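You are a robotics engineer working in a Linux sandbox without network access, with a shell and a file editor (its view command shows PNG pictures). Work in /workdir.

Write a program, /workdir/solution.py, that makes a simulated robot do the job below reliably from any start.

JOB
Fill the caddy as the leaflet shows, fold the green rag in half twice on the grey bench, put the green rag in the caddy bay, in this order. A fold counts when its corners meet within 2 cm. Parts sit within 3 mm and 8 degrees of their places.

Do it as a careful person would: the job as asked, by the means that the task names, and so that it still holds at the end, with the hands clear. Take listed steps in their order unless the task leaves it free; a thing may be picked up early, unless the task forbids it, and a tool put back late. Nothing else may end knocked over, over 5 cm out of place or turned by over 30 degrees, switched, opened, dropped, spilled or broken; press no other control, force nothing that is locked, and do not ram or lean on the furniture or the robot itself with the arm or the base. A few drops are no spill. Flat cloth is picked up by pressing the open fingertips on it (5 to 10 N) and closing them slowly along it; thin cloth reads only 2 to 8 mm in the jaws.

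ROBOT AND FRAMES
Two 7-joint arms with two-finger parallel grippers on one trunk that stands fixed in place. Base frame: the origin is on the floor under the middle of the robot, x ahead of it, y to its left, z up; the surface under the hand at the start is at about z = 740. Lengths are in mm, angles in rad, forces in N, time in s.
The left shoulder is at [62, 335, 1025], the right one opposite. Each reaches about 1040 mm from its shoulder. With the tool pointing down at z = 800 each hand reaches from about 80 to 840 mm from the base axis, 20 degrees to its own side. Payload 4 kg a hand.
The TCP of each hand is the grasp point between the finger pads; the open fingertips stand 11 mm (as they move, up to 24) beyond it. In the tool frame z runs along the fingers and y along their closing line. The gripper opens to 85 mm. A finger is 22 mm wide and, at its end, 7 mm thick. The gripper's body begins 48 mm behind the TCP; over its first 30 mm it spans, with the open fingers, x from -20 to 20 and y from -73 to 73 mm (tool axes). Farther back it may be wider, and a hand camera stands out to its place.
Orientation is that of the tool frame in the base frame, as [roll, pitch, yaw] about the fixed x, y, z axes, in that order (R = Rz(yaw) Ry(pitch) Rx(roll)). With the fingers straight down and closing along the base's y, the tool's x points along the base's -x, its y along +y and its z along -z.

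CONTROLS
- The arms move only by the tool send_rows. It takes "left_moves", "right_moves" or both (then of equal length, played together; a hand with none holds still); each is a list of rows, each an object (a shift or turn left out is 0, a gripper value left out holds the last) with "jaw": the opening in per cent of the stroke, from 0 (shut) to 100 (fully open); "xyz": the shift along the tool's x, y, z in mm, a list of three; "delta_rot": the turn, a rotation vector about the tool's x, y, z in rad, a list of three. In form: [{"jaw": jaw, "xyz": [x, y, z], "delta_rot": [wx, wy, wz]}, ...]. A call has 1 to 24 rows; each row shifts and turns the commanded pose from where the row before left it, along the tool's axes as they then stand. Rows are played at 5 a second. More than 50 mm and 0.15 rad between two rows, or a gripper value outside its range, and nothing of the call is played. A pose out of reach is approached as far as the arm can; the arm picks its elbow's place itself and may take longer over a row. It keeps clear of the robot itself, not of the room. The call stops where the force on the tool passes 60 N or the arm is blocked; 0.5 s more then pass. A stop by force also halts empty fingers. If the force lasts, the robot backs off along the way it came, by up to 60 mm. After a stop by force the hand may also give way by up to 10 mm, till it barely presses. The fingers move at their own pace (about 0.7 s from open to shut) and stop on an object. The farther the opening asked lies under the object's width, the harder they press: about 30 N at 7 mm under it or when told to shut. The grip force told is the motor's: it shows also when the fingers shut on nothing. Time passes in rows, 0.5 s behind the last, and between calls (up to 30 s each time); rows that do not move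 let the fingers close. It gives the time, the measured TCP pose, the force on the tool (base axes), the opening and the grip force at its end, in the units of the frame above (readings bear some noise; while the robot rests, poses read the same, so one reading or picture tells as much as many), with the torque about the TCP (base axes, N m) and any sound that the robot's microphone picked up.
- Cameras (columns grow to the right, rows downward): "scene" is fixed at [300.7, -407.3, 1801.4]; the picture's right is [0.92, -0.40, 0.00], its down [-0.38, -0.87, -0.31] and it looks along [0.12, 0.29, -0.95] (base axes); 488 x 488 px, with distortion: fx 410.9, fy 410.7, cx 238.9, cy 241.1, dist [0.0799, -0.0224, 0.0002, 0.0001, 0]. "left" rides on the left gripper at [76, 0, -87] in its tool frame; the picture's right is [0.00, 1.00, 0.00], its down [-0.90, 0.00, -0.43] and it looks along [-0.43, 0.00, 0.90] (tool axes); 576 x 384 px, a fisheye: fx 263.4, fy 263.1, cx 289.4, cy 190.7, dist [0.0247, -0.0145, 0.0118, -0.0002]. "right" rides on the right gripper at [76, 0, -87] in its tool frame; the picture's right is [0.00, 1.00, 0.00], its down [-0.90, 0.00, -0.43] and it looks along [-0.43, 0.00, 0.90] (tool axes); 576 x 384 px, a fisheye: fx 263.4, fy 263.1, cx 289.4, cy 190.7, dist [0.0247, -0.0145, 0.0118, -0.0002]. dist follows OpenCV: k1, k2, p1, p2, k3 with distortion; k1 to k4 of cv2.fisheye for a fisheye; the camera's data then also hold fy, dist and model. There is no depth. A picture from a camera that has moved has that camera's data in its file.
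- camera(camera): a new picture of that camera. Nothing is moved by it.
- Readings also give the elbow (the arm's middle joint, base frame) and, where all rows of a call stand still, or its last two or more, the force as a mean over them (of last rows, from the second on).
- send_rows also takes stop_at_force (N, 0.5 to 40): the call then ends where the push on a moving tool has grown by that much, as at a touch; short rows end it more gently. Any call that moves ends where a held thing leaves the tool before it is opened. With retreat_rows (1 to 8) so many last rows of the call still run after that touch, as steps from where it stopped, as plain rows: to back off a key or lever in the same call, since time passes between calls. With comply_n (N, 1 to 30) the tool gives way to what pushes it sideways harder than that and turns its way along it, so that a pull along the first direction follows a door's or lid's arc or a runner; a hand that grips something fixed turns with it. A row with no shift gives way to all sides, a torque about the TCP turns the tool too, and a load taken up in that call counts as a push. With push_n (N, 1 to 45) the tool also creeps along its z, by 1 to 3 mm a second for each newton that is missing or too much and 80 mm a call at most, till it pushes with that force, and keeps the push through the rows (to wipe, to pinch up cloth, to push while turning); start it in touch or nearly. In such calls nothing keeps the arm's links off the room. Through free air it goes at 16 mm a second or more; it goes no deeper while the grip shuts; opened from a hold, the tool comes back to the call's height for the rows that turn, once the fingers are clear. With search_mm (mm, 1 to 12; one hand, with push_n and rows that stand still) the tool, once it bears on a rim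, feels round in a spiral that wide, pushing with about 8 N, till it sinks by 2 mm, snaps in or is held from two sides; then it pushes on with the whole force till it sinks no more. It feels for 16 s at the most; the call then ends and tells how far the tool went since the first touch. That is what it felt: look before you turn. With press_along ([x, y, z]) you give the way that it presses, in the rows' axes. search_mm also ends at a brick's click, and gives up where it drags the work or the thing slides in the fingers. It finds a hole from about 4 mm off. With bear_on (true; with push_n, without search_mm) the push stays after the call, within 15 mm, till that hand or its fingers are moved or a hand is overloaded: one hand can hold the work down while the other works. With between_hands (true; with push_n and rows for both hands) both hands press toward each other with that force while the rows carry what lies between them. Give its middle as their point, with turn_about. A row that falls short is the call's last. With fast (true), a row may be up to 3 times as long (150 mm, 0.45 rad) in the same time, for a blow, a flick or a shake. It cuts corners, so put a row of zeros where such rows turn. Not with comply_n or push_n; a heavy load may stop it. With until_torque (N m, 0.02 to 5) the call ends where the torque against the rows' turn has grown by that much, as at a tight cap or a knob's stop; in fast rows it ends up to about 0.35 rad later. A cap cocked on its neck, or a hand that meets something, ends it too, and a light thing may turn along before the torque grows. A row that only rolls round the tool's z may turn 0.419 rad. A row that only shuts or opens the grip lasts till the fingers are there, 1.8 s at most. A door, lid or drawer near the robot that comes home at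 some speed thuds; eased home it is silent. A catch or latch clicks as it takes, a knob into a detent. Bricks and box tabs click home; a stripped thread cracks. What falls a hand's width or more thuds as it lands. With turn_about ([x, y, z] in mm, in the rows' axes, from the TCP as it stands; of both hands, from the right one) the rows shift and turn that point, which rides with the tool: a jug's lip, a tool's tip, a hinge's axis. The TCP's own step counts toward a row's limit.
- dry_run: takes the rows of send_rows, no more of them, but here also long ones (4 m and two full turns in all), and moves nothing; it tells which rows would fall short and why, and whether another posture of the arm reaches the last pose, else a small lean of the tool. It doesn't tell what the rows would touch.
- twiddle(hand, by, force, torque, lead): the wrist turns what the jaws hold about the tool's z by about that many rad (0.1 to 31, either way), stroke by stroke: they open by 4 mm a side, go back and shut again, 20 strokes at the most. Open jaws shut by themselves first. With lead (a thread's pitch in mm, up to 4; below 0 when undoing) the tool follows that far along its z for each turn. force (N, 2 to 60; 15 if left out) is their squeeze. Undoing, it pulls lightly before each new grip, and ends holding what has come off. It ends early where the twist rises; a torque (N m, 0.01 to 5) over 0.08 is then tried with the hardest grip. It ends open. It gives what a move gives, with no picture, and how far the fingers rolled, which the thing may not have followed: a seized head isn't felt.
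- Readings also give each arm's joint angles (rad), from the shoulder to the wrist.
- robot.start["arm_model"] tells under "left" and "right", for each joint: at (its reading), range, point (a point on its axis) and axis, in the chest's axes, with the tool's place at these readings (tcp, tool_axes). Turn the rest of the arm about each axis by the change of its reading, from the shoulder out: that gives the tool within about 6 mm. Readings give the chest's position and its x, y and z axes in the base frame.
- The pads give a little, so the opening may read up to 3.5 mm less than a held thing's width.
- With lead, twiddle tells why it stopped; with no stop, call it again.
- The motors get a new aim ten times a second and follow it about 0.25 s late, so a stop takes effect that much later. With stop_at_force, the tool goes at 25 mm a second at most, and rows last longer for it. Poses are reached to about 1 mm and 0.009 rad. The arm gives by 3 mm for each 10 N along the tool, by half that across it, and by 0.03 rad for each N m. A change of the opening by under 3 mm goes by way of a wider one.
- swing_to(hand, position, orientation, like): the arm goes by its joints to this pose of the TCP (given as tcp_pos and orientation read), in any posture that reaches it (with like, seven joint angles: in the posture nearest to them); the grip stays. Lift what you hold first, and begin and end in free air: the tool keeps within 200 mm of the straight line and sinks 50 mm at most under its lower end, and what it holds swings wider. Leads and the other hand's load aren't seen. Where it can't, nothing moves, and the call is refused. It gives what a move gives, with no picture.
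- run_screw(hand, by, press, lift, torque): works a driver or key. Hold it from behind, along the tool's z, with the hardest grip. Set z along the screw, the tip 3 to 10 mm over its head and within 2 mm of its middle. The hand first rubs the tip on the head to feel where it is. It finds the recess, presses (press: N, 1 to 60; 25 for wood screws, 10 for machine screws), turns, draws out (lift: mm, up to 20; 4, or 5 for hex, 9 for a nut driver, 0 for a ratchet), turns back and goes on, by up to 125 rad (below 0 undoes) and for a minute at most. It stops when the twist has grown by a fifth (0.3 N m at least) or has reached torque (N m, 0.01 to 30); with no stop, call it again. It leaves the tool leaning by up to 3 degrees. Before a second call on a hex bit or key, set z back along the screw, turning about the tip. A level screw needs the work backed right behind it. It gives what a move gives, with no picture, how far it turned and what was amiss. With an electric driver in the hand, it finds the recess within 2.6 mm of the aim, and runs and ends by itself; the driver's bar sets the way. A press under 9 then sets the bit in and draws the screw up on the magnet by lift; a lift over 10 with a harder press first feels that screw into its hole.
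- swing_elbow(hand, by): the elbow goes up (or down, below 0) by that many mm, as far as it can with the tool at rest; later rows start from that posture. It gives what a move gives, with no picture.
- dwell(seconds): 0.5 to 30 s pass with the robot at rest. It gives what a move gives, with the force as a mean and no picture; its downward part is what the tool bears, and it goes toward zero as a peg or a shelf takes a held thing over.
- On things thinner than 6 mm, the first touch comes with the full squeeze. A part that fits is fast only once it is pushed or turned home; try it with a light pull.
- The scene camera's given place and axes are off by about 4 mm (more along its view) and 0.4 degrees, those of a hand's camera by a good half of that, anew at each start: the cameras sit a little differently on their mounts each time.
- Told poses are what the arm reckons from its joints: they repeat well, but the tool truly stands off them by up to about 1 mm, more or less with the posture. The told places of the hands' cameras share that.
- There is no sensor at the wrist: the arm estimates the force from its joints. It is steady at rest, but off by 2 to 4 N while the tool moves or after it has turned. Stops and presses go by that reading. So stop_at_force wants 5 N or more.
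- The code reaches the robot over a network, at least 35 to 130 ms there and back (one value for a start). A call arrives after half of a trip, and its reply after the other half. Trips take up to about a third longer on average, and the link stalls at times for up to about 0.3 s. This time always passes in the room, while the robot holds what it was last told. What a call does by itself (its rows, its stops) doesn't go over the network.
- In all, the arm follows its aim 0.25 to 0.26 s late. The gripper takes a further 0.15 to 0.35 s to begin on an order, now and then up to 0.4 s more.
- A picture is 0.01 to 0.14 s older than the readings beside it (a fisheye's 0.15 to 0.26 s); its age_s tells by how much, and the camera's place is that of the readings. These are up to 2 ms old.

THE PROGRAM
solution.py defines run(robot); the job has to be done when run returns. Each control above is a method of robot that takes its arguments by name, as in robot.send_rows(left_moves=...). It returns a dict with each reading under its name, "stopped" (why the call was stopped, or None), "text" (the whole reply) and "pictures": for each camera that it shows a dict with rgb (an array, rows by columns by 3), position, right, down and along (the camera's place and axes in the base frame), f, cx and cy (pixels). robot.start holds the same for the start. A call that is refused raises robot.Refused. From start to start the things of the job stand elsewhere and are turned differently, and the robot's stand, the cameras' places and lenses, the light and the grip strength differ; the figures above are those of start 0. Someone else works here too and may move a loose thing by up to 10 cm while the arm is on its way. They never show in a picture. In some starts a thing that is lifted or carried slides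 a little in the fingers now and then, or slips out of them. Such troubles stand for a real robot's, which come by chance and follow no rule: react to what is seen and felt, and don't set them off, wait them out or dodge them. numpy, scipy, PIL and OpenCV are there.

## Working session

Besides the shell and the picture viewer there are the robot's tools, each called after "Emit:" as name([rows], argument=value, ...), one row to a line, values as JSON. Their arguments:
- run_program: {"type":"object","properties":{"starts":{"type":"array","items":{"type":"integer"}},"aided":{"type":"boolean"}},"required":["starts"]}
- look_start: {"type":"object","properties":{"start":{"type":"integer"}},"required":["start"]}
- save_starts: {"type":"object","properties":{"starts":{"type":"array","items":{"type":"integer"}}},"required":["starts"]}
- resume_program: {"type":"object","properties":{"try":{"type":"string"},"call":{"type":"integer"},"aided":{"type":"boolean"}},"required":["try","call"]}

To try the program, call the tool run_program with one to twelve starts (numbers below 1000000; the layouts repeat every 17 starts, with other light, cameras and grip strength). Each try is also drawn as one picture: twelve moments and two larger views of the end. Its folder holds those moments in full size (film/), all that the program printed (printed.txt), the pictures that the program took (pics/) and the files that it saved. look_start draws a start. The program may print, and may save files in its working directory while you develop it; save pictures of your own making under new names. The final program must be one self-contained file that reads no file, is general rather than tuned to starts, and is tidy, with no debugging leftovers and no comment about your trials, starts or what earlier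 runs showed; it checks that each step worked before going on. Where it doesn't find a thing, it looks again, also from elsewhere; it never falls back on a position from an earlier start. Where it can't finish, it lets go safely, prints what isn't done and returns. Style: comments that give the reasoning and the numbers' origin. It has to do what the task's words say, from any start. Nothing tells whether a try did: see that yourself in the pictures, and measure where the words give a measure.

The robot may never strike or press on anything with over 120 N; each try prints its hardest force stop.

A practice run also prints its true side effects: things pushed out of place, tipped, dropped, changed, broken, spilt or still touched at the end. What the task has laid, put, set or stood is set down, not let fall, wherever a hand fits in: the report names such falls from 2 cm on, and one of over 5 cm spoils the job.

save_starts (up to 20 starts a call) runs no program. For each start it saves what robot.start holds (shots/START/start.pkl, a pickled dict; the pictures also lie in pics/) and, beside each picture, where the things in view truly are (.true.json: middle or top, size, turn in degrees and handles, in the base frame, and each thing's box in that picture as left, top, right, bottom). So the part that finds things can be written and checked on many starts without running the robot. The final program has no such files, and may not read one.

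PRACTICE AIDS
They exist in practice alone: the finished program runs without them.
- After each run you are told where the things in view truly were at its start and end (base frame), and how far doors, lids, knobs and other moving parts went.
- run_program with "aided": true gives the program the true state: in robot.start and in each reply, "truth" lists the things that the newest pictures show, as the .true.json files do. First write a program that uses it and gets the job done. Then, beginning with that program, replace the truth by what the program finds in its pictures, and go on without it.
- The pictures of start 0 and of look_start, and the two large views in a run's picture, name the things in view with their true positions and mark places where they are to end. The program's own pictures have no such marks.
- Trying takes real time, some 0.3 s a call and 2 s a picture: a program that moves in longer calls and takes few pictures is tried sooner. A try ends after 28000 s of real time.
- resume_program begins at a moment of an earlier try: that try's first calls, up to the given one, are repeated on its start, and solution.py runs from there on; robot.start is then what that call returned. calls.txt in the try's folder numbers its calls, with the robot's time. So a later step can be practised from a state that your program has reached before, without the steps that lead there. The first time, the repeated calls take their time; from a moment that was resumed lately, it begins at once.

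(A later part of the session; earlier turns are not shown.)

Emit:
run_program(starts=[4,21,38,55,2,9], aided=true)

```text
start 4: the program ran to its end; ended at 0 s after 0 calls; force stops 0; side effects: none; picture: runs/057_start4/film.png
truly, at the start (base frame, mm): paint caddy middle [414.0, -33.0, 757.0], turned 79.0 degrees; orange dropper bottle middle [464.0, -411.0, 779.0], turned 81.0 degrees; brown dropper bottle middle [418.0, -601.0, 779.0], turned -125.0 degrees; grey dropper bottle middle [543.0, -604.0, 779.0], turned 169.0 degrees; yellow pigment jar middle [254.0, -303.0, 758.0], turned 90.0 degrees; white rinsing cup middle [488.0, -343.0, 768.0], turned -117.0 degrees; red stippling brush middle [358.0, -353.0, 818.0], turned -87.0 degrees; green rag middle [429.0, 209.0, 768.0], its own corners [[410.0, 240.0, 741.0], [353.0, 148.0, 742.0], [389.0, 221.0, 813.0], [519.0, 241.0, 742.0]], 20% lying open; grey bench top [625.0, -20.0, 740.0], turned -90.0 degrees; caddy bay top [426.0, 28.0, 746.0], turned 79.0 degrees; bottle board middle [363.0, -353.0, 753.0], turned -87.0 degrees; paint caddy leaflet middle [701.0, -119.0, 873.0], turned -96.0 degrees
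truly, at the end (base frame, mm): paint caddy middle [414.0, -33.0, 757.0], turned 79.0 degrees; orange dropper bottle middle [464.0, -411.0, 779.0], turned 81.0 degrees; brown dropper bottle middle [418.0, -601.0, 779.0], turned -125.0 degrees; grey dropper bottle middle [543.0, -604.0, 779.0], turned 169.0 degrees; yellow pigment jar middle [254.0, -303.0, 758.0], turned 90.0 degrees; white rinsing cup middle [488.0, -343.0, 768.0], turned -117.0 degrees; red stippling brush middle [358.0, -353.0, 818.0], turned -87.0 degrees; green rag middle [429.0, 209.0, 768.0], its own corners [[410.0, 240.0, 741.0], [353.0, 148.0, 742.0], [389.0, 221.0, 813.0], [519.0, 241.0, 742.0]], 20% lying open; grey bench top [625.0, -20.0, 740.0], turned -90.0 degrees; caddy bay top [426.0, 28.0, 746.0], turned 79.0 degrees; bottle board middle [363.0, -353.0, 753.0], turned -87.0 degrees; paint caddy leaflet middle [701.0, -119.0, 873.0], turned -96.0 degrees

start 21: the program ran to its end; ended at 0 s after 0 calls; force stops 0; side effects: none; picture: runs/057_start21/film.png
truly, at the start (base frame, mm): paint caddy middle [414.0, -33.0, 757.0], turned 79.0 degrees; orange dropper bottle middle [464.0, -411.0, 779.0], turned 81.0 degrees; brown dropper bottle middle [418.0, -601.0, 779.0], turned -125.0 degrees; grey dropper bottle middle [543.0, -604.0, 779.0], turned 169.0 degrees; yellow pigment jar middle [254.0, -303.0, 758.0], turned 90.0 degrees; white rinsing cup middle [488.0, -343.0, 768.0], turned -117.0 degrees; red stippling brush middle [358.0, -353.0, 818.0], turned -87.0 degrees; green rag middle [429.0, 209.0, 768.0], its own corners [[410.0, 240.0, 741.0], [353.0, 148.0, 742.0], [389.0, 221.0, 813.0], [519.0, 241.0, 742.0]], 20% lying open; grey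 bench top [625.0, -20.0, 740.0], turned -90.0 degrees; caddy bay top [426.0, 28.0, 746.0], turned 79.0 degrees; paint caddy leaflet middle [701.0, -119.0, 873.0], turned -96.0 degrees; bottle board middle [363.0, -353.0, 753.0], turned -87.0 degrees
truly, at the end (base frame, mm): paint caddy middle [414.0, -33.0, 757.0], turned 79.0 degrees; orange dropper bottle middle [464.0, -411.0, 779.0], turned 81.0 degrees; brown dropper bottle middle [418.0, -601.0, 779.0], turned -125.0 degrees; grey dropper bottle middle [543.0, -604.0, 779.0], turned 169.0 degrees; yellow pigment jar middle [254.0, -303.0, 758.0], turned 90.0 degrees; white rinsing cup middle [488.0, -343.0, 768.0], turned -117.0 degrees; red stippling brush middle [358.0, -353.0, 818.0], turned -87.0 degrees; green rag middle [429.0, 209.0, 768.0], its own corners [[410.0, 240.0, 741.0], [353.0, 148.0, 742.0], [389.0, 221.0, 813.0], [519.0, 241.0, 742.0]], 20% lying open; grey bench top [625.0, -20.0, 740.0], turned -90.0 degrees; caddy bay top [426.0, 28.0, 746.0], turned 79.0 degrees; paint caddy leaflet middle [701.0, -119.0, 873.0], turned -96.0 degrees; bottle board middle [363.0, -353.0, 753.0], turned -87.0 degrees

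start 38: the program ran to its end; ended at 0 s after 0 calls; force stops 0; side effects: none; picture: runs/057_start38/film.png
truly, at the start (base frame, mm): paint caddy middle [414.0, -33.0, 757.0], turned 79.0 degrees; orange dropper bottle middle [464.0, -411.0, 779.0], turned 81.0 degrees; brown dropper bottle middle [418.0, -601.0, 779.0], turned -125.0 degrees; grey dropper bottle middle [543.0, -604.0, 779.0], turned 169.0 degrees; yellow pigment jar middle [254.0, -303.0, 758.0], turned 90.0 degrees; white rinsing cup middle [488.0, -343.0, 768.0], turned -117.0 degrees; red stippling brush middle [358.0, -353.0, 818.0], turned -87.0 degrees; green rag middle [429.0, 209.0, 768.0], its own corners [[410.0, 240.0, 741.0], [353.0, 148.0, 742.0], [389.0, 221.0, 813.0], [519.0, 241.0, 742.0]], 20% lying open; grey bench top [625.0, -20.0, 740.0], turned -90.0 degrees; caddy bay top [426.0, 28.0, 746.0], turned 79.0 degrees; bottle board middle [363.0, -353.0, 753.0], turned -87.0 degrees; paint caddy leaflet middle [701.0, -119.0, 873.0], turned -96.0 degrees
truly, at the end (base frame, mm): paint caddy middle [414.0, -33.0, 757.0], turned 79.0 degrees; orange dropper bottle middle [464.0, -411.0, 779.0], turned 81.0 degrees; brown dropper bottle middle [418.0, -601.0, 779.0], turned -125.0 degrees; grey dropper bottle middle [543.0, -604.0, 779.0], turned 169.0 degrees; yellow pigment jar middle [254.0, -303.0, 758.0], turned 90.0 degrees; white rinsing cup middle [488.0, -343.0, 768.0], turned -117.0 degrees; red stippling brush middle [358.0, -353.0, 818.0], turned -87.0 degrees; green rag middle [429.0, 209.0, 768.0], its own corners [[410.0, 240.0, 741.0], [353.0, 148.0, 742.0], [389.0, 221.0, 813.0], [519.0, 241.0, 742.0]], 20% lying open; grey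 bench top [625.0, -20.0, 740.0], turned -90.0 degrees; caddy bay top [426.0, 28.0, 746.0], turned 79.0 degrees; bottle board middle [363.0, -353.0, 753.0], turned -87.0 degrees; paint caddy leaflet middle [701.0, -119.0, 873.0], turned -96.0 degrees

start 55: the program ran to its end; ended at 0 s after 0 calls; force stops 0; side effects: none; picture: runs/057_start55/film.png
truly, at the start (base frame, mm): paint caddy middle [414.0, -33.0, 757.0], turned 79.0 degrees; orange dropper bottle middle [464.0, -411.0, 779.0], turned 81.0 degrees; brown dropper bottle middle [418.0, -601.0, 779.0], turned -125.0 degrees; grey dropper bottle middle [543.0, -604.0, 779.0], turned 169.0 degrees; yellow pigment jar middle [254.0, -303.0, 758.0], turned 90.0 degrees; white rinsing cup middle [488.0, -343.0, 768.0], turned -117.0 degrees; red stippling brush middle [358.0, -353.0, 818.0], turned -87.0 degrees; green rag middle [429.0, 209.0, 768.0], its own corners [[410.0, 240.0, 741.0], [353.0, 148.0, 742.0], [389.0, 221.0, 813.0], [519.0, 241.0, 742.0]], 20% lying open; grey bench top [625.0, -20.0, 740.0], turned -90.0 degrees; caddy bay top [426.0, 28.0, 746.0], turned 79.0 degrees; bottle board middle [363.0, -353.0, 753.0], turned -87.0 degrees; paint caddy leaflet middle [701.0, -119.0, 873.0], turned -96.0 degrees
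truly, at the end (base frame, mm): paint caddy middle [414.0, -33.0, 757.0], turned 79.0 degrees; orange dropper bottle middle [464.0, -411.0, 779.0], turned 81.0 degrees; brown dropper bottle middle [418.0, -601.0, 779.0], turned -125.0 degrees; grey dropper bottle middle [543.0, -604.0, 779.0], turned 169.0 degrees; yellow pigment jar middle [254.0, -303.0, 758.0], turned 90.0 degrees; white rinsing cup middle [488.0, -343.0, 768.0], turned -117.0 degrees; red stippling brush middle [358.0, -353.0, 818.0], turned -87.0 degrees; green rag middle [429.0, 209.0, 768.0], its own corners [[410.0, 240.0, 741.0], [353.0, 148.0, 742.0], [389.0, 221.0, 813.0], [519.0, 241.0, 742.0]], 20% lying open; grey bench top [625.0, -20.0, 740.0], turned -90.0 degrees; caddy bay top [426.0, 28.0, 746.0], turned 79.0 degrees; bottle board middle [363.0, -353.0, 753.0], turned -87.0 degrees; paint caddy leaflet middle [701.0, -119.0, 873.0], turned -96.0 degrees

start 2: the program ran to its end; ended at 0 s after 0 calls; force stops 0; side effects: none; picture: runs/057_start2/film.png
truly, at the start (base frame, mm): paint caddy middle [552.0, 28.0, 757.0], turned 104.0 degrees; orange dropper bottle middle [401.0, -385.0, 779.0], turned -125.0 degrees; brown dropper bottle middle [572.0, -271.0, 779.0], turned 65.0 degrees; grey dropper bottle middle [393.0, -495.0, 779.0], turned -32.0 degrees; yellow pigment jar middle [694.0, -500.0, 761.0], turned -152.0 degrees; white rinsing cup middle [500.0, -225.0, 768.0], turned 129.0 degrees; red stippling brush middle [510.0, -435.0, 818.0], turned -90.0 degrees; green rag middle [517.0, 232.0, 771.0], its own corners [[542.0, 261.0, 741.0], [409.0, 226.0, 756.0], [480.0, 291.0, 765.0], [637.0, 252.0, 741.0]], 21% lying open; grey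 bench top [775.0, -70.0, 740.0], turned -90.0 degrees; caddy bay top [538.0, 88.0, 746.0], turned 104.0 degrees; bottle board middle [515.0, -435.0, 753.0], turned -90.0 degrees; paint caddy leaflet middle [870.0, -170.0, 873.0], turned -71.0 degrees
truly, at the end (base frame, mm): paint caddy middle [552.0, 28.0, 757.0], turned 104.0 degrees; orange dropper bottle middle [401.0, -385.0, 779.0], turned -125.0 degrees; brown dropper bottle middle [572.0, -271.0, 779.0], turned 65.0 degrees; grey dropper bottle middle [393.0, -495.0, 779.0], turned -32.0 degrees; yellow pigment jar middle [694.0, -500.0, 761.0], turned -152.0 degrees; white rinsing cup middle [500.0, -225.0, 768.0], turned 129.0 degrees; red stippling brush middle [510.0, -435.0, 818.0], turned -90.0 degrees; green rag middle [517.0, 232.0, 771.0], its own corners [[542.0, 261.0, 741.0], [409.0, 226.0, 756.0], [480.0, 291.0, 765.0], [637.0, 252.0, 741.0]], 21% lying open; grey bench top [775.0, -70.0, 740.0], turned -90.0 degrees; caddy bay top [538.0, 88.0, 746.0], turned 104.0 degrees; bottle board middle [515.0, -435.0, 753.0], turned -90.0 degrees; paint caddy leaflet middle [870.0, -170.0, 873.0], turned -71.0 degrees

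start 9: the program ran to its end; ended at 0 s after 0 calls; force stops 0; side effects: none; picture: runs/057_start9/film.png
truly, at the start (base frame, mm): paint caddy middle [487.0, -159.0, 757.0], turned 96.0 degrees; orange dropper bottle middle [662.0, -601.0, 779.0], turned 110.0 degrees; brown dropper bottle middle [588.0, -421.0, 779.0], turned -178.0 degrees; grey dropper bottle middle [615.0, -541.0, 779.0], turned 129.0 degrees; yellow pigment jar middle [367.0, -532.0, 761.0], turned 3.0 degrees; white rinsing cup middle [345.0, -448.0, 768.0], turned -86.0 degrees; red stippling brush middle [460.0, -485.0, 818.0], turned -90.0 degrees; green rag middle [528.0, 107.0, 758.0], its own corners [[538.0, 132.0, 741.0], [416.0, 115.0, 741.0], [555.0, 16.0, 777.0], [631.0, 129.0, 741.0]], 34% lying open; caddy bay top [480.0, -97.0, 746.0], turned 96.0 degrees; paint caddy leaflet middle [739.0, -217.0, 873.0], turned -86.0 degrees; bottle board middle [465.0, -485.0, 753.0], turned -90.0 degrees
truly, at the end (base frame, mm): paint caddy middle [487.0, -159.0, 757.0], turned 96.0 degrees; orange dropper bottle middle [662.0, -601.0, 779.0], turned 110.0 degrees; brown dropper bottle middle [588.0, -421.0, 779.0], turned -178.0 degrees; grey dropper bottle middle [615.0, -541.0, 779.0], turned 129.0 degrees; yellow pigment jar middle [367.0, -532.0, 761.0], turned 3.0 degrees; white rinsing cup middle [345.0, -448.0, 768.0], turned -86.0 degrees; red stippling brush middle [460.0, -485.0, 818.0], turned -90.0 degrees; green rag middle [528.0, 107.0, 758.0], its own corners [[538.0, 132.0, 741.0], [416.0, 115.0, 741.0], [555.0, 16.0, 777.0], [631.0, 129.0, 741.0]], 34% lying open; caddy bay top [480.0, -97.0, 746.0], turned 96.0 degrees; paint caddy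 leaflet middle [739.0, -217.0, 873.0], turned -86.0 degrees; bottle board middle [465.0, -485.0, 753.0], turned -90.0 degrees
```

```bash
cd /workdir; cat runs/057_start4/out.txt | tail -30; ls dev; wc -l dev/p*.py
```

```text
Traceback (most recent call last):
  File "solution.py", line 2077, in run
    k=layout(rig); site=true_site(rig,k); site.filled=[]
      ^^^^^^
NameError: name 'layout' is not defined

arm.py
data.py
dbg.py
dbg_parts.py
dbg_rag.py
ed.py
env.py
fake.py
layouts.py
lg.py
mk.sh
mont.py
old
p10_geom.py
p20_motion.py
p30_sight.py
p35_things.py
p38_site.py
p40_parts.py
p50_rag.py
r2.py
replay.py
state.py
sum.py
t_clear.py
t_drag.py
t_fold2.py
t_guard.py
t_land.py
t_parts.py
t_rag.py
t_scoop.py
t_site.py
t_stow.py
t_survey.py
tops.py
util.py
var.py
var.sh
   200 dev/p10_geom.py
   360 dev/p20_motion.py
   239 dev/p30_sight.py
   191 dev/p35_things.py
   211 dev/p38_site.py
   330 dev/p40_parts.py
   774 dev/p50_rag.py
  2305 total
```

```bash
cd /workdir/dev; cat p10_geom.py p20_motion.py
```

```text
import contextlib
import functools
import itertools

import cv2
import numpy as np
from scipy import ndimage
from scipy.optimize import least_squares
from scipy.spatial.transform import Rotation

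AHEAD, LEFT, UP = np.eye(3)
BENCH = 740.0  # height of the bench top, as the task tells it
PATIENCE = 3000.0  # after so many seconds nothing is begun anew


# ---------------------------------------------------------------- geometry

def unit(v):
    v = np.asarray(v, float)
    return v / max(np.linalg.norm(v), 1e-12)


def norm(v):
    return float(np.linalg.norm(v))


def wrap(angle):
    return (angle + np.pi) % (2 * np.pi) - np.pi


def heading(angle):
    return np.array([np.cos(angle), np.sin(angle), 0.0])


def angle_of(v):
    return float(np.arctan2(v[1], v[0]))


def at_height(p, z):
    return np.array([p[0], p[1], z], float)


def turn(rotvec):
    return cv2.Rodrigues(np.asarray(rotvec, float))[0]


def rotvec_of(R):
    return Rotation.from_matrix(R).as_rotvec()


def tool_down(side, lean=0.0, roll=0.0):
    """Tool axes with the fingers down and the camera towards heading `side`.

    `lean` tips the wrist towards the camera's side, `roll` towards tool y.
    """
    x = heading(side)
    R = np.column_stack([x, np.cross(-UP, x), -UP])
    return R @ turn([0, -lean, 0]) @ turn([roll, 0, 0])


class View:
    """One picture with its lens model."""

    def __init__(self, pic, mount=np.zeros(6)):
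        self.rgb = np.ascontiguousarray(pic["rgb"])
        self.h, self.w = self.rgb.shape[:2]
        u, _, vt = np.linalg.svd(np.column_stack([pic["right"], pic["down"], pic["along"]]))
        self.told = np.array(pic["position"], float), u @ vt
        self.remount(mount)
        self.f = np.array([pic["f"], pic.get("fy", pic["f"])], float)
        self.c = np.array([pic["cx"], pic["cy"]], float)
        self.fisheye = pic.get("model") == "fisheye"
        self.k = np.array(pic.get("dist", np.zeros(5)), float)
        # 1 where the room shows: inside the lens's circle and not behind the robot.
        self.clear = (cv2.blur(self.rgb.max(2), (5, 5)) > 3).astype(np.float32)

    def remount(self, mount):
        """Correct the told place by a shift and a turn in the camera's own axes."""
        pos, R = self.told
        self.pos, self.R = pos + R @ mount[:3], R @ turn(mount[3:])

    def _bend(self, t):
        k, s = self.k, t * t
        if self.fisheye:
            return t * (1 + s * (k[0] + s * (k[1] + s * (k[2] + s * k[3]))))
        return t * (1 + s * (k[0] + s * (k[1] + s * k[4])))

    def project(self, points):
        q = (np.asarray(points, float) - self.pos) @ self.R
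        r = np.maximum(np.hypot(q[..., 0], q[..., 1]), 1e-9)
        t = np.minimum(np.arctan2(r, q[..., 2]), 1.6 if self.fisheye else 1.1)
        t = self._bend(t if self.fisheye else np.tan(t))
        return q[..., :2] * (t / r)[..., None] * self.f + self.c

    def rays(self, pixels):
        m = (np.asarray(pixels, float) - self.c) / self.f
        r = np.maximum(np.hypot(m[..., 0], m[..., 1]), 1e-9)
        t = r.copy()
        for _ in range(6):
            t = t * r / self._bend(t)
        t = t if self.fisheye else np.arctan(t)
        d = np.concatenate([m * (np.sin(t) / r)[..., None], np.cos(t)[..., None]], -1)
        return d @ self.R.T

    def on_plane(self, pixels, z):
        d = self.rays(pixels)
        return self.pos + d * ((z - self.pos[2]) / np.minimum(d[..., 2], -1e-3))[..., None]

    def hide(self, balls, margin=10):
        """Mark what balls (x, y, z, radius) cover, and a margin (px) round it."""
        for ball in balls:
            ray = ball[:3] - self.pos
            if ray @ self.R[:, 2] > 0.35 * norm(ray) and norm(ray) > 1.5 * ball[3]:
                radius = self.f[0] * np.arcsin(ball[3] / norm(ray)) + margin
                cv2.circle(self.clear, self.project(ball[:3]).astype(int).tolist(), int(radius), 0, -1)

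    def smooth(self):
        return cv2.GaussianBlur(self.rgb.astype(np.float32), (0, 0), 0.7)

    def tone(self):
        """Colour against the bench's: log ratios red/green and blue/green, and log brightness.

        Cast and exposure differ from camera to camera and the light falls off
        across the bench, so brightness is taken against the bench nearby.
        """
        red, green, blue = np.moveaxis(np.log(self.smooth + 40), 2, 0)
        tone = np.dstack([red - green, blue - green, (red + green + blue) / 3])
        spots = self.on_plane(np.dstack(np.meshgrid(np.arange(0, self.w, 4), np.arange(0, self.h, 4))), BENCH)
        small = tone[::4, ::4]
        bench = (np.abs(spots[..., :2] - [540, -120]) < [190, 500]).all(2) & (self.clear[::4, ::4] > 0)
        grey = np.array([0, 0, 5.1])
        for within in ([0.13, 0.16, 0.6], [0.06, 0.07, 0.45], [0.04, 0.05, 0.35]):
            like = bench & (np.abs(small - grey) < within).all(2)
            grey = np.median(small[like], axis=0) if like.sum() > 30 else grey
        weight = like.astype(np.float32)
        light = cv2.GaussianBlur(weight * (small[..., 2] - grey[2]), (0, 0), 12)
        light /= cv2.GaussianBlur(weight, (0, 0), 12) + 0.01
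        tone[..., 2] -= cv2.resize(light, (self.w, self.h))
        return (tone - grey).astype(np.float32)


def sample(image, pixels):
    """Bilinear values of an image at an array of (column, row) places."""
    pixels = np.asarray(pixels, np.float32)
    flat = pixels.reshape(-1, 2)
    width = 1024  # cv2.remap takes no map side of 32767 or more
    padded = np.zeros(((len(flat) // width + 1) * width, 2), np.float32)
    padded[:len(flat)] = flat
    out = cv2.remap(image, padded.reshape(-1, width, 2), None, cv2.INTER_LINEAR)
    out = out.reshape((-1,) + image.shape[2:])[:len(flat)]
    return out.reshape(pixels.shape[:-1] + image.shape[2:])


class Arm:
    """Kinematics of one arm from the model that the robot tells."""

    def __init__(self, model, chest, chest_axes):
        C = np.array(chest_axes, float).T
        self.q0 = np.array(model["at"], float)
        self.range = np.array(model["range"], float)
        self.points = np.array(model["point"], float) @ C.T + chest
        self.axes = np.array([unit(a) for a in model["axis"]]) @ C.T
        self.tcp = C @ np.array(model["tcp"], float) + chest
        u, _, vt = np.linalg.svd(C @ np.array(model["tool_axes"], float).T)
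        self.tool = u @ vt

    def forward(self, q):
        """TCP, tool axes, and each joint's point and axis."""
        R, t = np.eye(3), np.zeros(3)
        points, axes = np.empty((7, 3)), np.empty((7, 3))
        for i in range(7):
            points[i], axes[i] = R @ self.points[i] + t, R @ self.axes[i]
            step = turn(axes[i] * (q[i] - self.q0[i]))
            R, t = step @ R, step @ (t - points[i]) + points[i]
        return R @ self.tcp + t, R @ self.tool, points, axes

    def solve(self, p, R, q, upright=0.0, steps=40):
        """Joint angles near q for a pose, or None.

        With `upright` the spare freedom is used to raise the elbow.
        """
        q = np.array(q, float)
        low, high = self.range[:, 0] + 0.04, self.range[:, 1] - 0.04
        for i in range(steps):
            at, axes_at, points, axes = self.forward(q)
            error = np.concatenate([(p - at) / 300, cv2.Rodrigues(R @ axes_at.T)[0].ravel()])
            free = upright if i < steps - 8 else 0.0
            if norm(error) < 1e-3 and not free:
                return q
            J = np.vstack([np.cross(axes, at - points).T / 300, axes.T])
            inverse = J.T @ np.linalg.inv(J @ J.T + 1e-3 * np.eye(6))
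            dq = inverse @ error
            if free:
                rise = np.zeros(7)
                rise[:3] = np.cross(axes[:3], points[3] - points[:3])[:, 2] / 300
                dq += free * (np.eye(7) - inverse @ J) @ rise
            q = np.clip(q + dq * min(1.0, 0.4 / max(np.abs(dq).max(), 1e-9)), low, high)
        return None


# --------------------------------------------------------------- obstacles

class Box:
    def __init__(self, foot, size, axes=np.eye(3)):
        self.half, self.axes = np.array(size, float) / 2, axes
        self.middle = foot + axes[:, 2] * self.half[2]

    def distance(self, points):
        d = np.abs((points - self.middle) @ self.axes) - self.half
        return np.linalg.norm(np.maximum(d, 0), axis=-1) + np.minimum(d.max(-1), 0)


class Rod:
    def __init__(self, foot, axis, length, radius):
        self.axis, self.half, self.radius = axis, length / 2, radius
        self.middle = foot + axis * self.half

    def distance(self, points):
        along = (points - self.middle) @ self.axis
        out = np.linalg.norm(points - self.middle - along[..., None] * self.axis, axis=-1)
        a, b = np.abs(along) - self.half, out - self.radius
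        return np.hypot(np.maximum(a, 0), np.maximum(b, 0)) + np.minimum(np.maximum(a, b), 0)


class Room:
    """What is known to stand about, as named lists of solids."""

    def __init__(self):
        self.solids = {}

    def gap(self, balls, touching=()):
        """Least distance of balls (x, y, z, radius) from the solids, and whose it is."""
        gaps = [(float((solid.distance(balls[..., :3]) - balls[..., 3]).min()), name)
                for name, solids in self.solids.items() if name not in touching
                for solid in solids]
        return min(gaps, default=(np.inf, None))


# ------------------------------------------------------------------ motion

class Trouble(Exception):
    """A step went wrong in a way that calls for a new look and a new try."""


class Blocked(Trouble):
    """A move cannot be made; nothing has moved."""


def toward(way, angle):
    """The level rotation vector that tips fingers which point down towards a way."""
    return np.cross(way, UP) * angle


def split_pose(R):
    """Tool axes as (level rotation vector that tips the tool, camera side)."""
    axis = np.cross(-UP, R[:, 2])
    tip = unit(axis) * np.arctan2(norm(axis), -R[2, 2])
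    return tip, angle_of(turn(-tip) @ R[:, 0])


def join_pose(tip, side):
    return turn(tip) @ tool_down(side)


def finger_length(width):
    """How far the fingertips stand beyond the TCP: 11 mm open, 24 mm shut, on an arc."""
    return float(np.interp(width, [0, 20, 42, 65, 85], [24.5, 24, 22.5, 18, 11]))


def gripper_balls(width):
    """The hand as balls (x, y, z, radius) in the tool frame, fingers first."""
    end, y = finger_length(width), width / 2
    half = [(x, y + 3.5, end - d, 3.5) for x in (-7.5, 0, 7.5) for d in (3.5, 11, 19, 27, 35)]
    for x in (-7, 7):  # the links bulge outwards behind the 38 mm long pads
        half += [(x, y + 8, end - 46, 9), (x, y + 17, end - 61, 13), (x, y / 2 + 35, end - 78, 14),
                 (x, 54, -78, 17)]
    half += [(0, 24, -68, 20), (56, 25, -153, 29)]
    body = [(0, 0, -68, 20), (0, 0, -108, 41), (0, 0, -145, 41), (0, 0, -185, 39),
            (0, 0, -225, 39), (0, 0, -265, 41), (0, 0, -310, 48),
            (83, 0, -100, 21), (55, 0, -115, 20), (56, 0, -153, 29), (-45, 0, -104, 21)]
    half = np.array(half, float)
    return np.vstack([half, half * [1, -1, 1, 1], body])


class Goal:
    """A pose that a hand passes, with the speed (mm/s), opening and clearance of the way there."""

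    def __init__(self, p, R=None, jaw=None, speed=220.0, clearance=None):
        self.p, self.R, self.jaw, self.speed = np.array(p, float), R, jaw, speed
        self.clearance = clearance


class Hand:
    STROKE = 85.0
    UPPER, FORE, WRIST = 420.8, 314.4, 309.5  # link lengths of the told arm model
    SHUT = finger_length(0)

    def __init__(self, rig, name):
        self.rig, self.name = rig, name
        start = rig.robot.start
        self.arm = Arm(start["arm_model"][name], np.array(start["chest position"]),
                       start["chest axes"])
        self.shoulder = self.arm.points[1]
        self.mount = np.zeros(6)  # how its camera sits off the told place
        self.load = np.empty((0, 4))  # what it holds, as balls in the tool frame

    def read(self, key):
        return np.array(self.rig.readings[f"{self.name}_{key}"], float)

    p = property(lambda self: self.read("tcp_pos"))
    R = property(lambda self: Rotation.from_euler("xyz", self.read("orientation")).as_matrix())
    q = property(lambda self: self.read("joint angles"))
    force = property(lambda self: self.read("force"))
    width = property(lambda self: float(self.read("gripper_width")))
    tip = property(lambda self: self.p + self.SHUT * self.R[:, 2])
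    side = property(lambda self: split_pose(self.R)[1])

    def bearing(self, p):
        return angle_of(np.asarray(p) - self.shoulder)

    def elbow(self, wrist):
        """The elbow's highest place for a place of the wrist."""
        line = wrist - self.shoulder
        d = np.clip(norm(line), 150, self.UPPER + self.FORE - 1)
        along = (d * d + self.UPPER ** 2 - self.FORE ** 2) / (2 * d)
        u = unit(line)
        return self.shoulder + along * u + np.sqrt(self.UPPER ** 2 - along ** 2) * unit(UP - u[2] * u)

    def ease(self, p, R):
        """Least margin (rad) that the elbow-up posture keeps at a pose.

        Outside it the wrist flips over or a joint meets its stop (the told
        ranges, less a little), and the arm then swings its elbow into the room.
        """
        wrist = p - self.WRIST * R[:, 2]
        line = wrist - self.shoulder
        if not 200 < norm(line) < self.UPPER + self.FORE - 1:
            return -1.0
        elbow = self.elbow(wrist)
        along = unit(wrist - elbow)
        across = heading(angle_of(line) + np.pi / 2)
        fold = np.arccos(along @ unit(elbow - self.shoulder))
        bend = np.arccos(np.clip(R[:, 2] @ along, -1, 1))
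        swivel = np.arctan2(R[:, 2] @ across, R[:, 2] @ np.cross(across, along))
        roll = np.arctan2(along @ R[:, 1], along @ R[:, 0])
        return float(min(fold - 0.4, 2.4 - fold, bend - 0.25, 1.97 - bend, 1.5 - abs(swivel),
                         2.75 - abs(roll), (norm(line[:2]) - 130) / 200,
                         (norm((p - 110 * R[:, 2] - self.shoulder)[:2]) - 150) / 200))

    def posture(self, p, R):
        """The elbow-up joint angles for a pose, or None if it is out of reach."""
        seed = [self.arm.axes[0, 2] * self.bearing(p - self.WRIST * R[:, 2]),
                0.6, 0.0, 1.3, 0.0, 1.2, 0.0]
        _, axes, _, joint_axes = self.arm.forward(seed)
        seed[6] = np.sign(joint_axes[6, 2]) * wrap(split_pose(R)[1] - split_pose(axes)[1])
        return self.arm.solve(p, R, seed, upright=0.5)

    def balls(self, p, R, width, elbow=None, laden=True):
        """Hand, load and arm as balls in the base frame; the elbow is up unless it is given."""
        hand = np.vstack([gripper_balls(width)] + [self.load] * laden)
        hand[:, :3] = p + hand[:, :3] @ R.T
        wrist = p - self.WRIST * R[:, 2]
        elbow = self.elbow(wrist) if elbow is None else elbow
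        return np.vstack([hand, np.linspace([*wrist, 46], [*elbow, 50], 8),
                          np.linspace([*elbow, 52], [*self.shoulder, 52], 9)])

    body = property(lambda self: self.balls(self.p, self.R, self.width, self.read("elbow")))

    def raise_elbow(self):
        """Move by move the elbow drifts sideways, in the end into the wall."""
        if norm(self.read("elbow") - self.elbow(self.p - self.WRIST * self.R[:, 2])) > 70:
            with contextlib.suppress(Trouble):
                self.rig.call("swing_elbow", hand=self.name, by=200)

    def least_lean(self, place, side, along=None, tilt=np.zeros(3)):
        """The most upright pose with this camera side that the arm takes easily.

        `place` gives the TCP for given tool axes. The tool is tipped by `tilt`
        and leans in the upright plane of heading `along` (else of the shoulder).
        """
        along = self.bearing(place(tool_down(side))) if along is None else along
        for lean in sorted(np.arange(-0.9, 0.91, 0.03), key=abs):
            R = join_pose(tilt + toward(heading(along), lean), side)
            if self.ease(place(R), R) > 0.08:
                return place(R), R
        raise Blocked(f"the {self.name} hand cannot reach {np.round(place(tool_down(side)))}")

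    def tip_at(self, point, side=None, speed=200.0, jaw=None, **leaning):
        """The goal that brings the shut fingertips to a point."""
        pose = self.least_lean(lambda R: point - self.SHUT * R[:, 2],
                               self.side if side is None else side, **leaning)
        return Goal(*pose, jaw=jaw, speed=speed)

    def shifted(self, by, speed=200.0, jaw=None):
        """The goal that shifts the fingertips and turns the tool no more than it must."""
        try:
            return self.tip_at(self.tip + by, speed=speed, jaw=jaw, tilt=split_pose(self.R)[0])
        except Blocked:
            return Goal(self.p + by, jaw=jaw, speed=speed)

    def aim(self, target, distance, side):
        """The goal from which the camera sees a target clear of the fingers."""
        camera, sight = np.array([76, 0, -87.0]), np.array([-np.sin(0.1), 0, np.cos(0.1)])
        return Goal(*self.least_lean(lambda R: target - R @ (camera + distance * sight), side))

    def legs(self, goals):
        """Start and end of each leg as (place, tip, side).

        Turns go round the way that keeps the last joint off its stops, which
        lie where the camera faces the shoulder.
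        """
        q = self.q
        _, R, _, axes = self.arm.forward(np.append(q[:6], 0.0))
        mid = self.bearing(self.p) + wrap(split_pose(R)[1] - self.bearing(self.p))
        wound = mid - q[6] * float(axes[6] @ R[:, 2])
        last = (self.p, split_pose(self.R)[0], wound + wrap(self.side - wound))
        out = []
        for goal in goals:
            tip, side = last[1:]
            if goal.R is not None:
                tip, side = split_pose(goal.R)
                mid = self.bearing(goal.p - self.WRIST * goal.R[:, 2])
                near = last[2] + wrap(side - last[2])
                side = near if abs(near - last[2]) < 0.3 else mid + wrap(side - mid)
            out.append((last, (goal.p, tip, side)))
            last = out[-1][1]
        return out

    def go(self, *goals, **options):
        return self.rig.go({self: goals}, **options)

    def highest(self, p, R, limit):
        """The highest place over p, up to a limit, at which the arm still takes these axes."""
        places = (at_height(p, z) for z in np.arange(limit, p[2], -15))
        return next((place for place in places if self.ease(place, R) > 0), p)

    def travel(self, goal, jaw=None):
        """Go to a goal by the lowest way that is free: up, across and down."""
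        self.raise_elbow()
        low, high = sorted((self.p[2], goal.p[2]))
        inner = at_height((self.p + goal.p) / 2 * [1, 0.7, 0], low)  # room to turn in, off the wall
        for clearance, detour, rise in itertools.product((12, 3), (0, 1), (0, 35, 80, 130, 190)):
            stops = [(inner, self.R), (inner, goal.R)] * detour + [(goal.p, goal.R)]
            route = [Goal(self.highest(self.p, self.R, high + rise), speed=150)]
            route += [Goal(self.highest(p, R, high + rise), R, jaw, clearance=clearance) for p, R in stops]
            with contextlib.suppress(Blocked):
                return self.go(*route, Goal(goal.p, goal.R, speed=120))
        raise Blocked(f"the {self.name} hand finds no way to {np.round(goal.p)}")

    def view(self, target, distance, sides):
        """Look at a target with the camera on the first of these sides that can be reached."""
        for side in sides:
            with contextlib.suppress(Blocked):
                self.travel(self.aim(target, distance, side))
                return self.look()
        raise Blocked(f"the {self.name} hand cannot look at {np.round(target)}")

    def grip(self, width):
        return self.rig.send({self: [{"jaw": 100 * width / self.STROKE}]})

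    def look(self):
        self.rig.wait(0.5)  # a picture is up to 0.26 s older than its pose
        view = View(self.rig.call("camera", camera=self.name)["pictures"][self.name], self.mount)
        view.hide(self.body[:len(gripper_balls(0))], 5)
        view.hide(next(hand for hand in self.rig.hands if hand is not self).body)
        return view


class Rig:
    """The robot: both hands, the latest readings and what it knows of the room."""

    def __init__(self, robot):
        self.robot = robot
        self.readings = dict(robot.start)
        self.left, self.right = Hand(self, "left"), Hand(self, "right")
        self.hands = (self.left, self.right)
        self.room = Room()

    def call(self, control, **arguments):
        try:
            reply = getattr(self.robot, control)(**arguments)
        except self.robot.Refused as refusal:
            raise Trouble(f"{control} was refused: {refusal}") from None
        self.readings.update(reply)
        return reply

    def wait(self, seconds):
        self.call("dwell", seconds=seconds)

    def send(self, rows, **options):
        """Play rows, 24 to a call; gives the reason of a stop, or None."""
        for i in range(0, max(map(len, rows.values())), 24):
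            moves = {hand.name + "_moves": r[i:i + 24] for hand, r in rows.items()}
            stopped = self.call("send_rows", **moves, **options)["stopped"]
            if stopped:
                return stopped
        return None

    def gap(self, moving, touching=()):
        """Least clearance, and from what, of the moving hands {hand: balls}."""
        a, b = (moving[hand] if hand in moving else hand.body for hand in self.hands)
        between = np.linalg.norm(a[:, None, :3] - b[:, :3], axis=2) - a[:, None, 3] - b[:, 3]
        return min((float(between.min()) - 10, "other arm"),
                   self.room.gap(np.vstack(list(moving.values())), touching))

    def path(self, plan):
        """Row by row, poses {hand: (p, R, width)} through goals, and the clearance asked there."""
        legs = {hand: hand.legs(goals) for hand, goals in plan.items()}
        width = {hand: hand.width for hand in plan}
        for i in range(len(next(iter(plan.values())))):
            count = 1
            for hand, goals in plan.items():
                a, b = legs[hand][i]
                turning = np.hypot(norm(b[1] - a[1]), b[2] - a[2])
                step = min(goals[i].speed / 5, 48.0)  # 5 rows a second, 50 mm and 0.15 rad a row
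                count = max(count, int(np.ceil(max(norm(b[0] - a[0]) / step, turning / 0.125))))
                width[hand] = width[hand] if goals[i].jaw is None else goals[i].jaw
            for t in np.arange(1, count + 1) / count:
                poses = {}
                for hand in plan:
                    p, tip, side = (a + t * (b - a) for a, b in zip(*legs[hand][i]))
                    poses[hand] = (p, join_pose(tip, side), width[hand])
                yield poses, next(iter(plan.values()))[i].clearance

    def rows(self, plan, touching=()):
        """The rows for a plan; raises Blocked if hand or arm would hit something on it.

        The arm follows rows with the least turn of its joints, which foretells the elbow's way.
        """
        before = {hand: (hand.p, hand.R, hand.width) for hand in plan}
        joints = {hand: hand.q for hand in plan}
        least = min(self.gap({hand: hand.body for hand in plan}, touching)[0] - 1, 0)
        rows = {hand: [] for hand in plan}
        for poses, clearance in self.path(plan):
            moving = {}
            for hand, (p, R, width) in poses.items():
                q = hand.arm.solve(p, R, joints[hand])
                if q is None and clearance is not None:
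                    raise Blocked("the way is out of reach")
                joints[hand] = joints[hand] if q is None else q
                moving[hand] = hand.balls(p, R, width, hand.arm.forward(joints[hand])[2][3])
                p0, R0, width0 = before[hand]
                row = {"xyz": (R0.T @ (p - p0)).tolist(), "delta_rot": rotvec_of(R0.T @ R).tolist()}
                rows[hand].append(row if width == width0 else {**row, "jaw": 100 * width / Hand.STROKE})
            gap, name = self.gap(moving, touching)
            if gap < (least if clearance is None else clearance):
                raise Blocked(f"the way is blocked by the {name}")
            before = poses
        return rows

    def go(self, plan, touching=(), **options):
        """Lead one or both hands through their goals; gives the reason of a stop asked for."""
        stopped = self.send(self.rows(plan, touching), **options)
        if stopped and "stop_at_force" not in options:
            raise Trouble(stopped)
        if not stopped and any(norm(hand.p - goals[-1].p) > 25 for hand, goals in plan.items()):
            raise Trouble("a move fell short")
        return stopped
```

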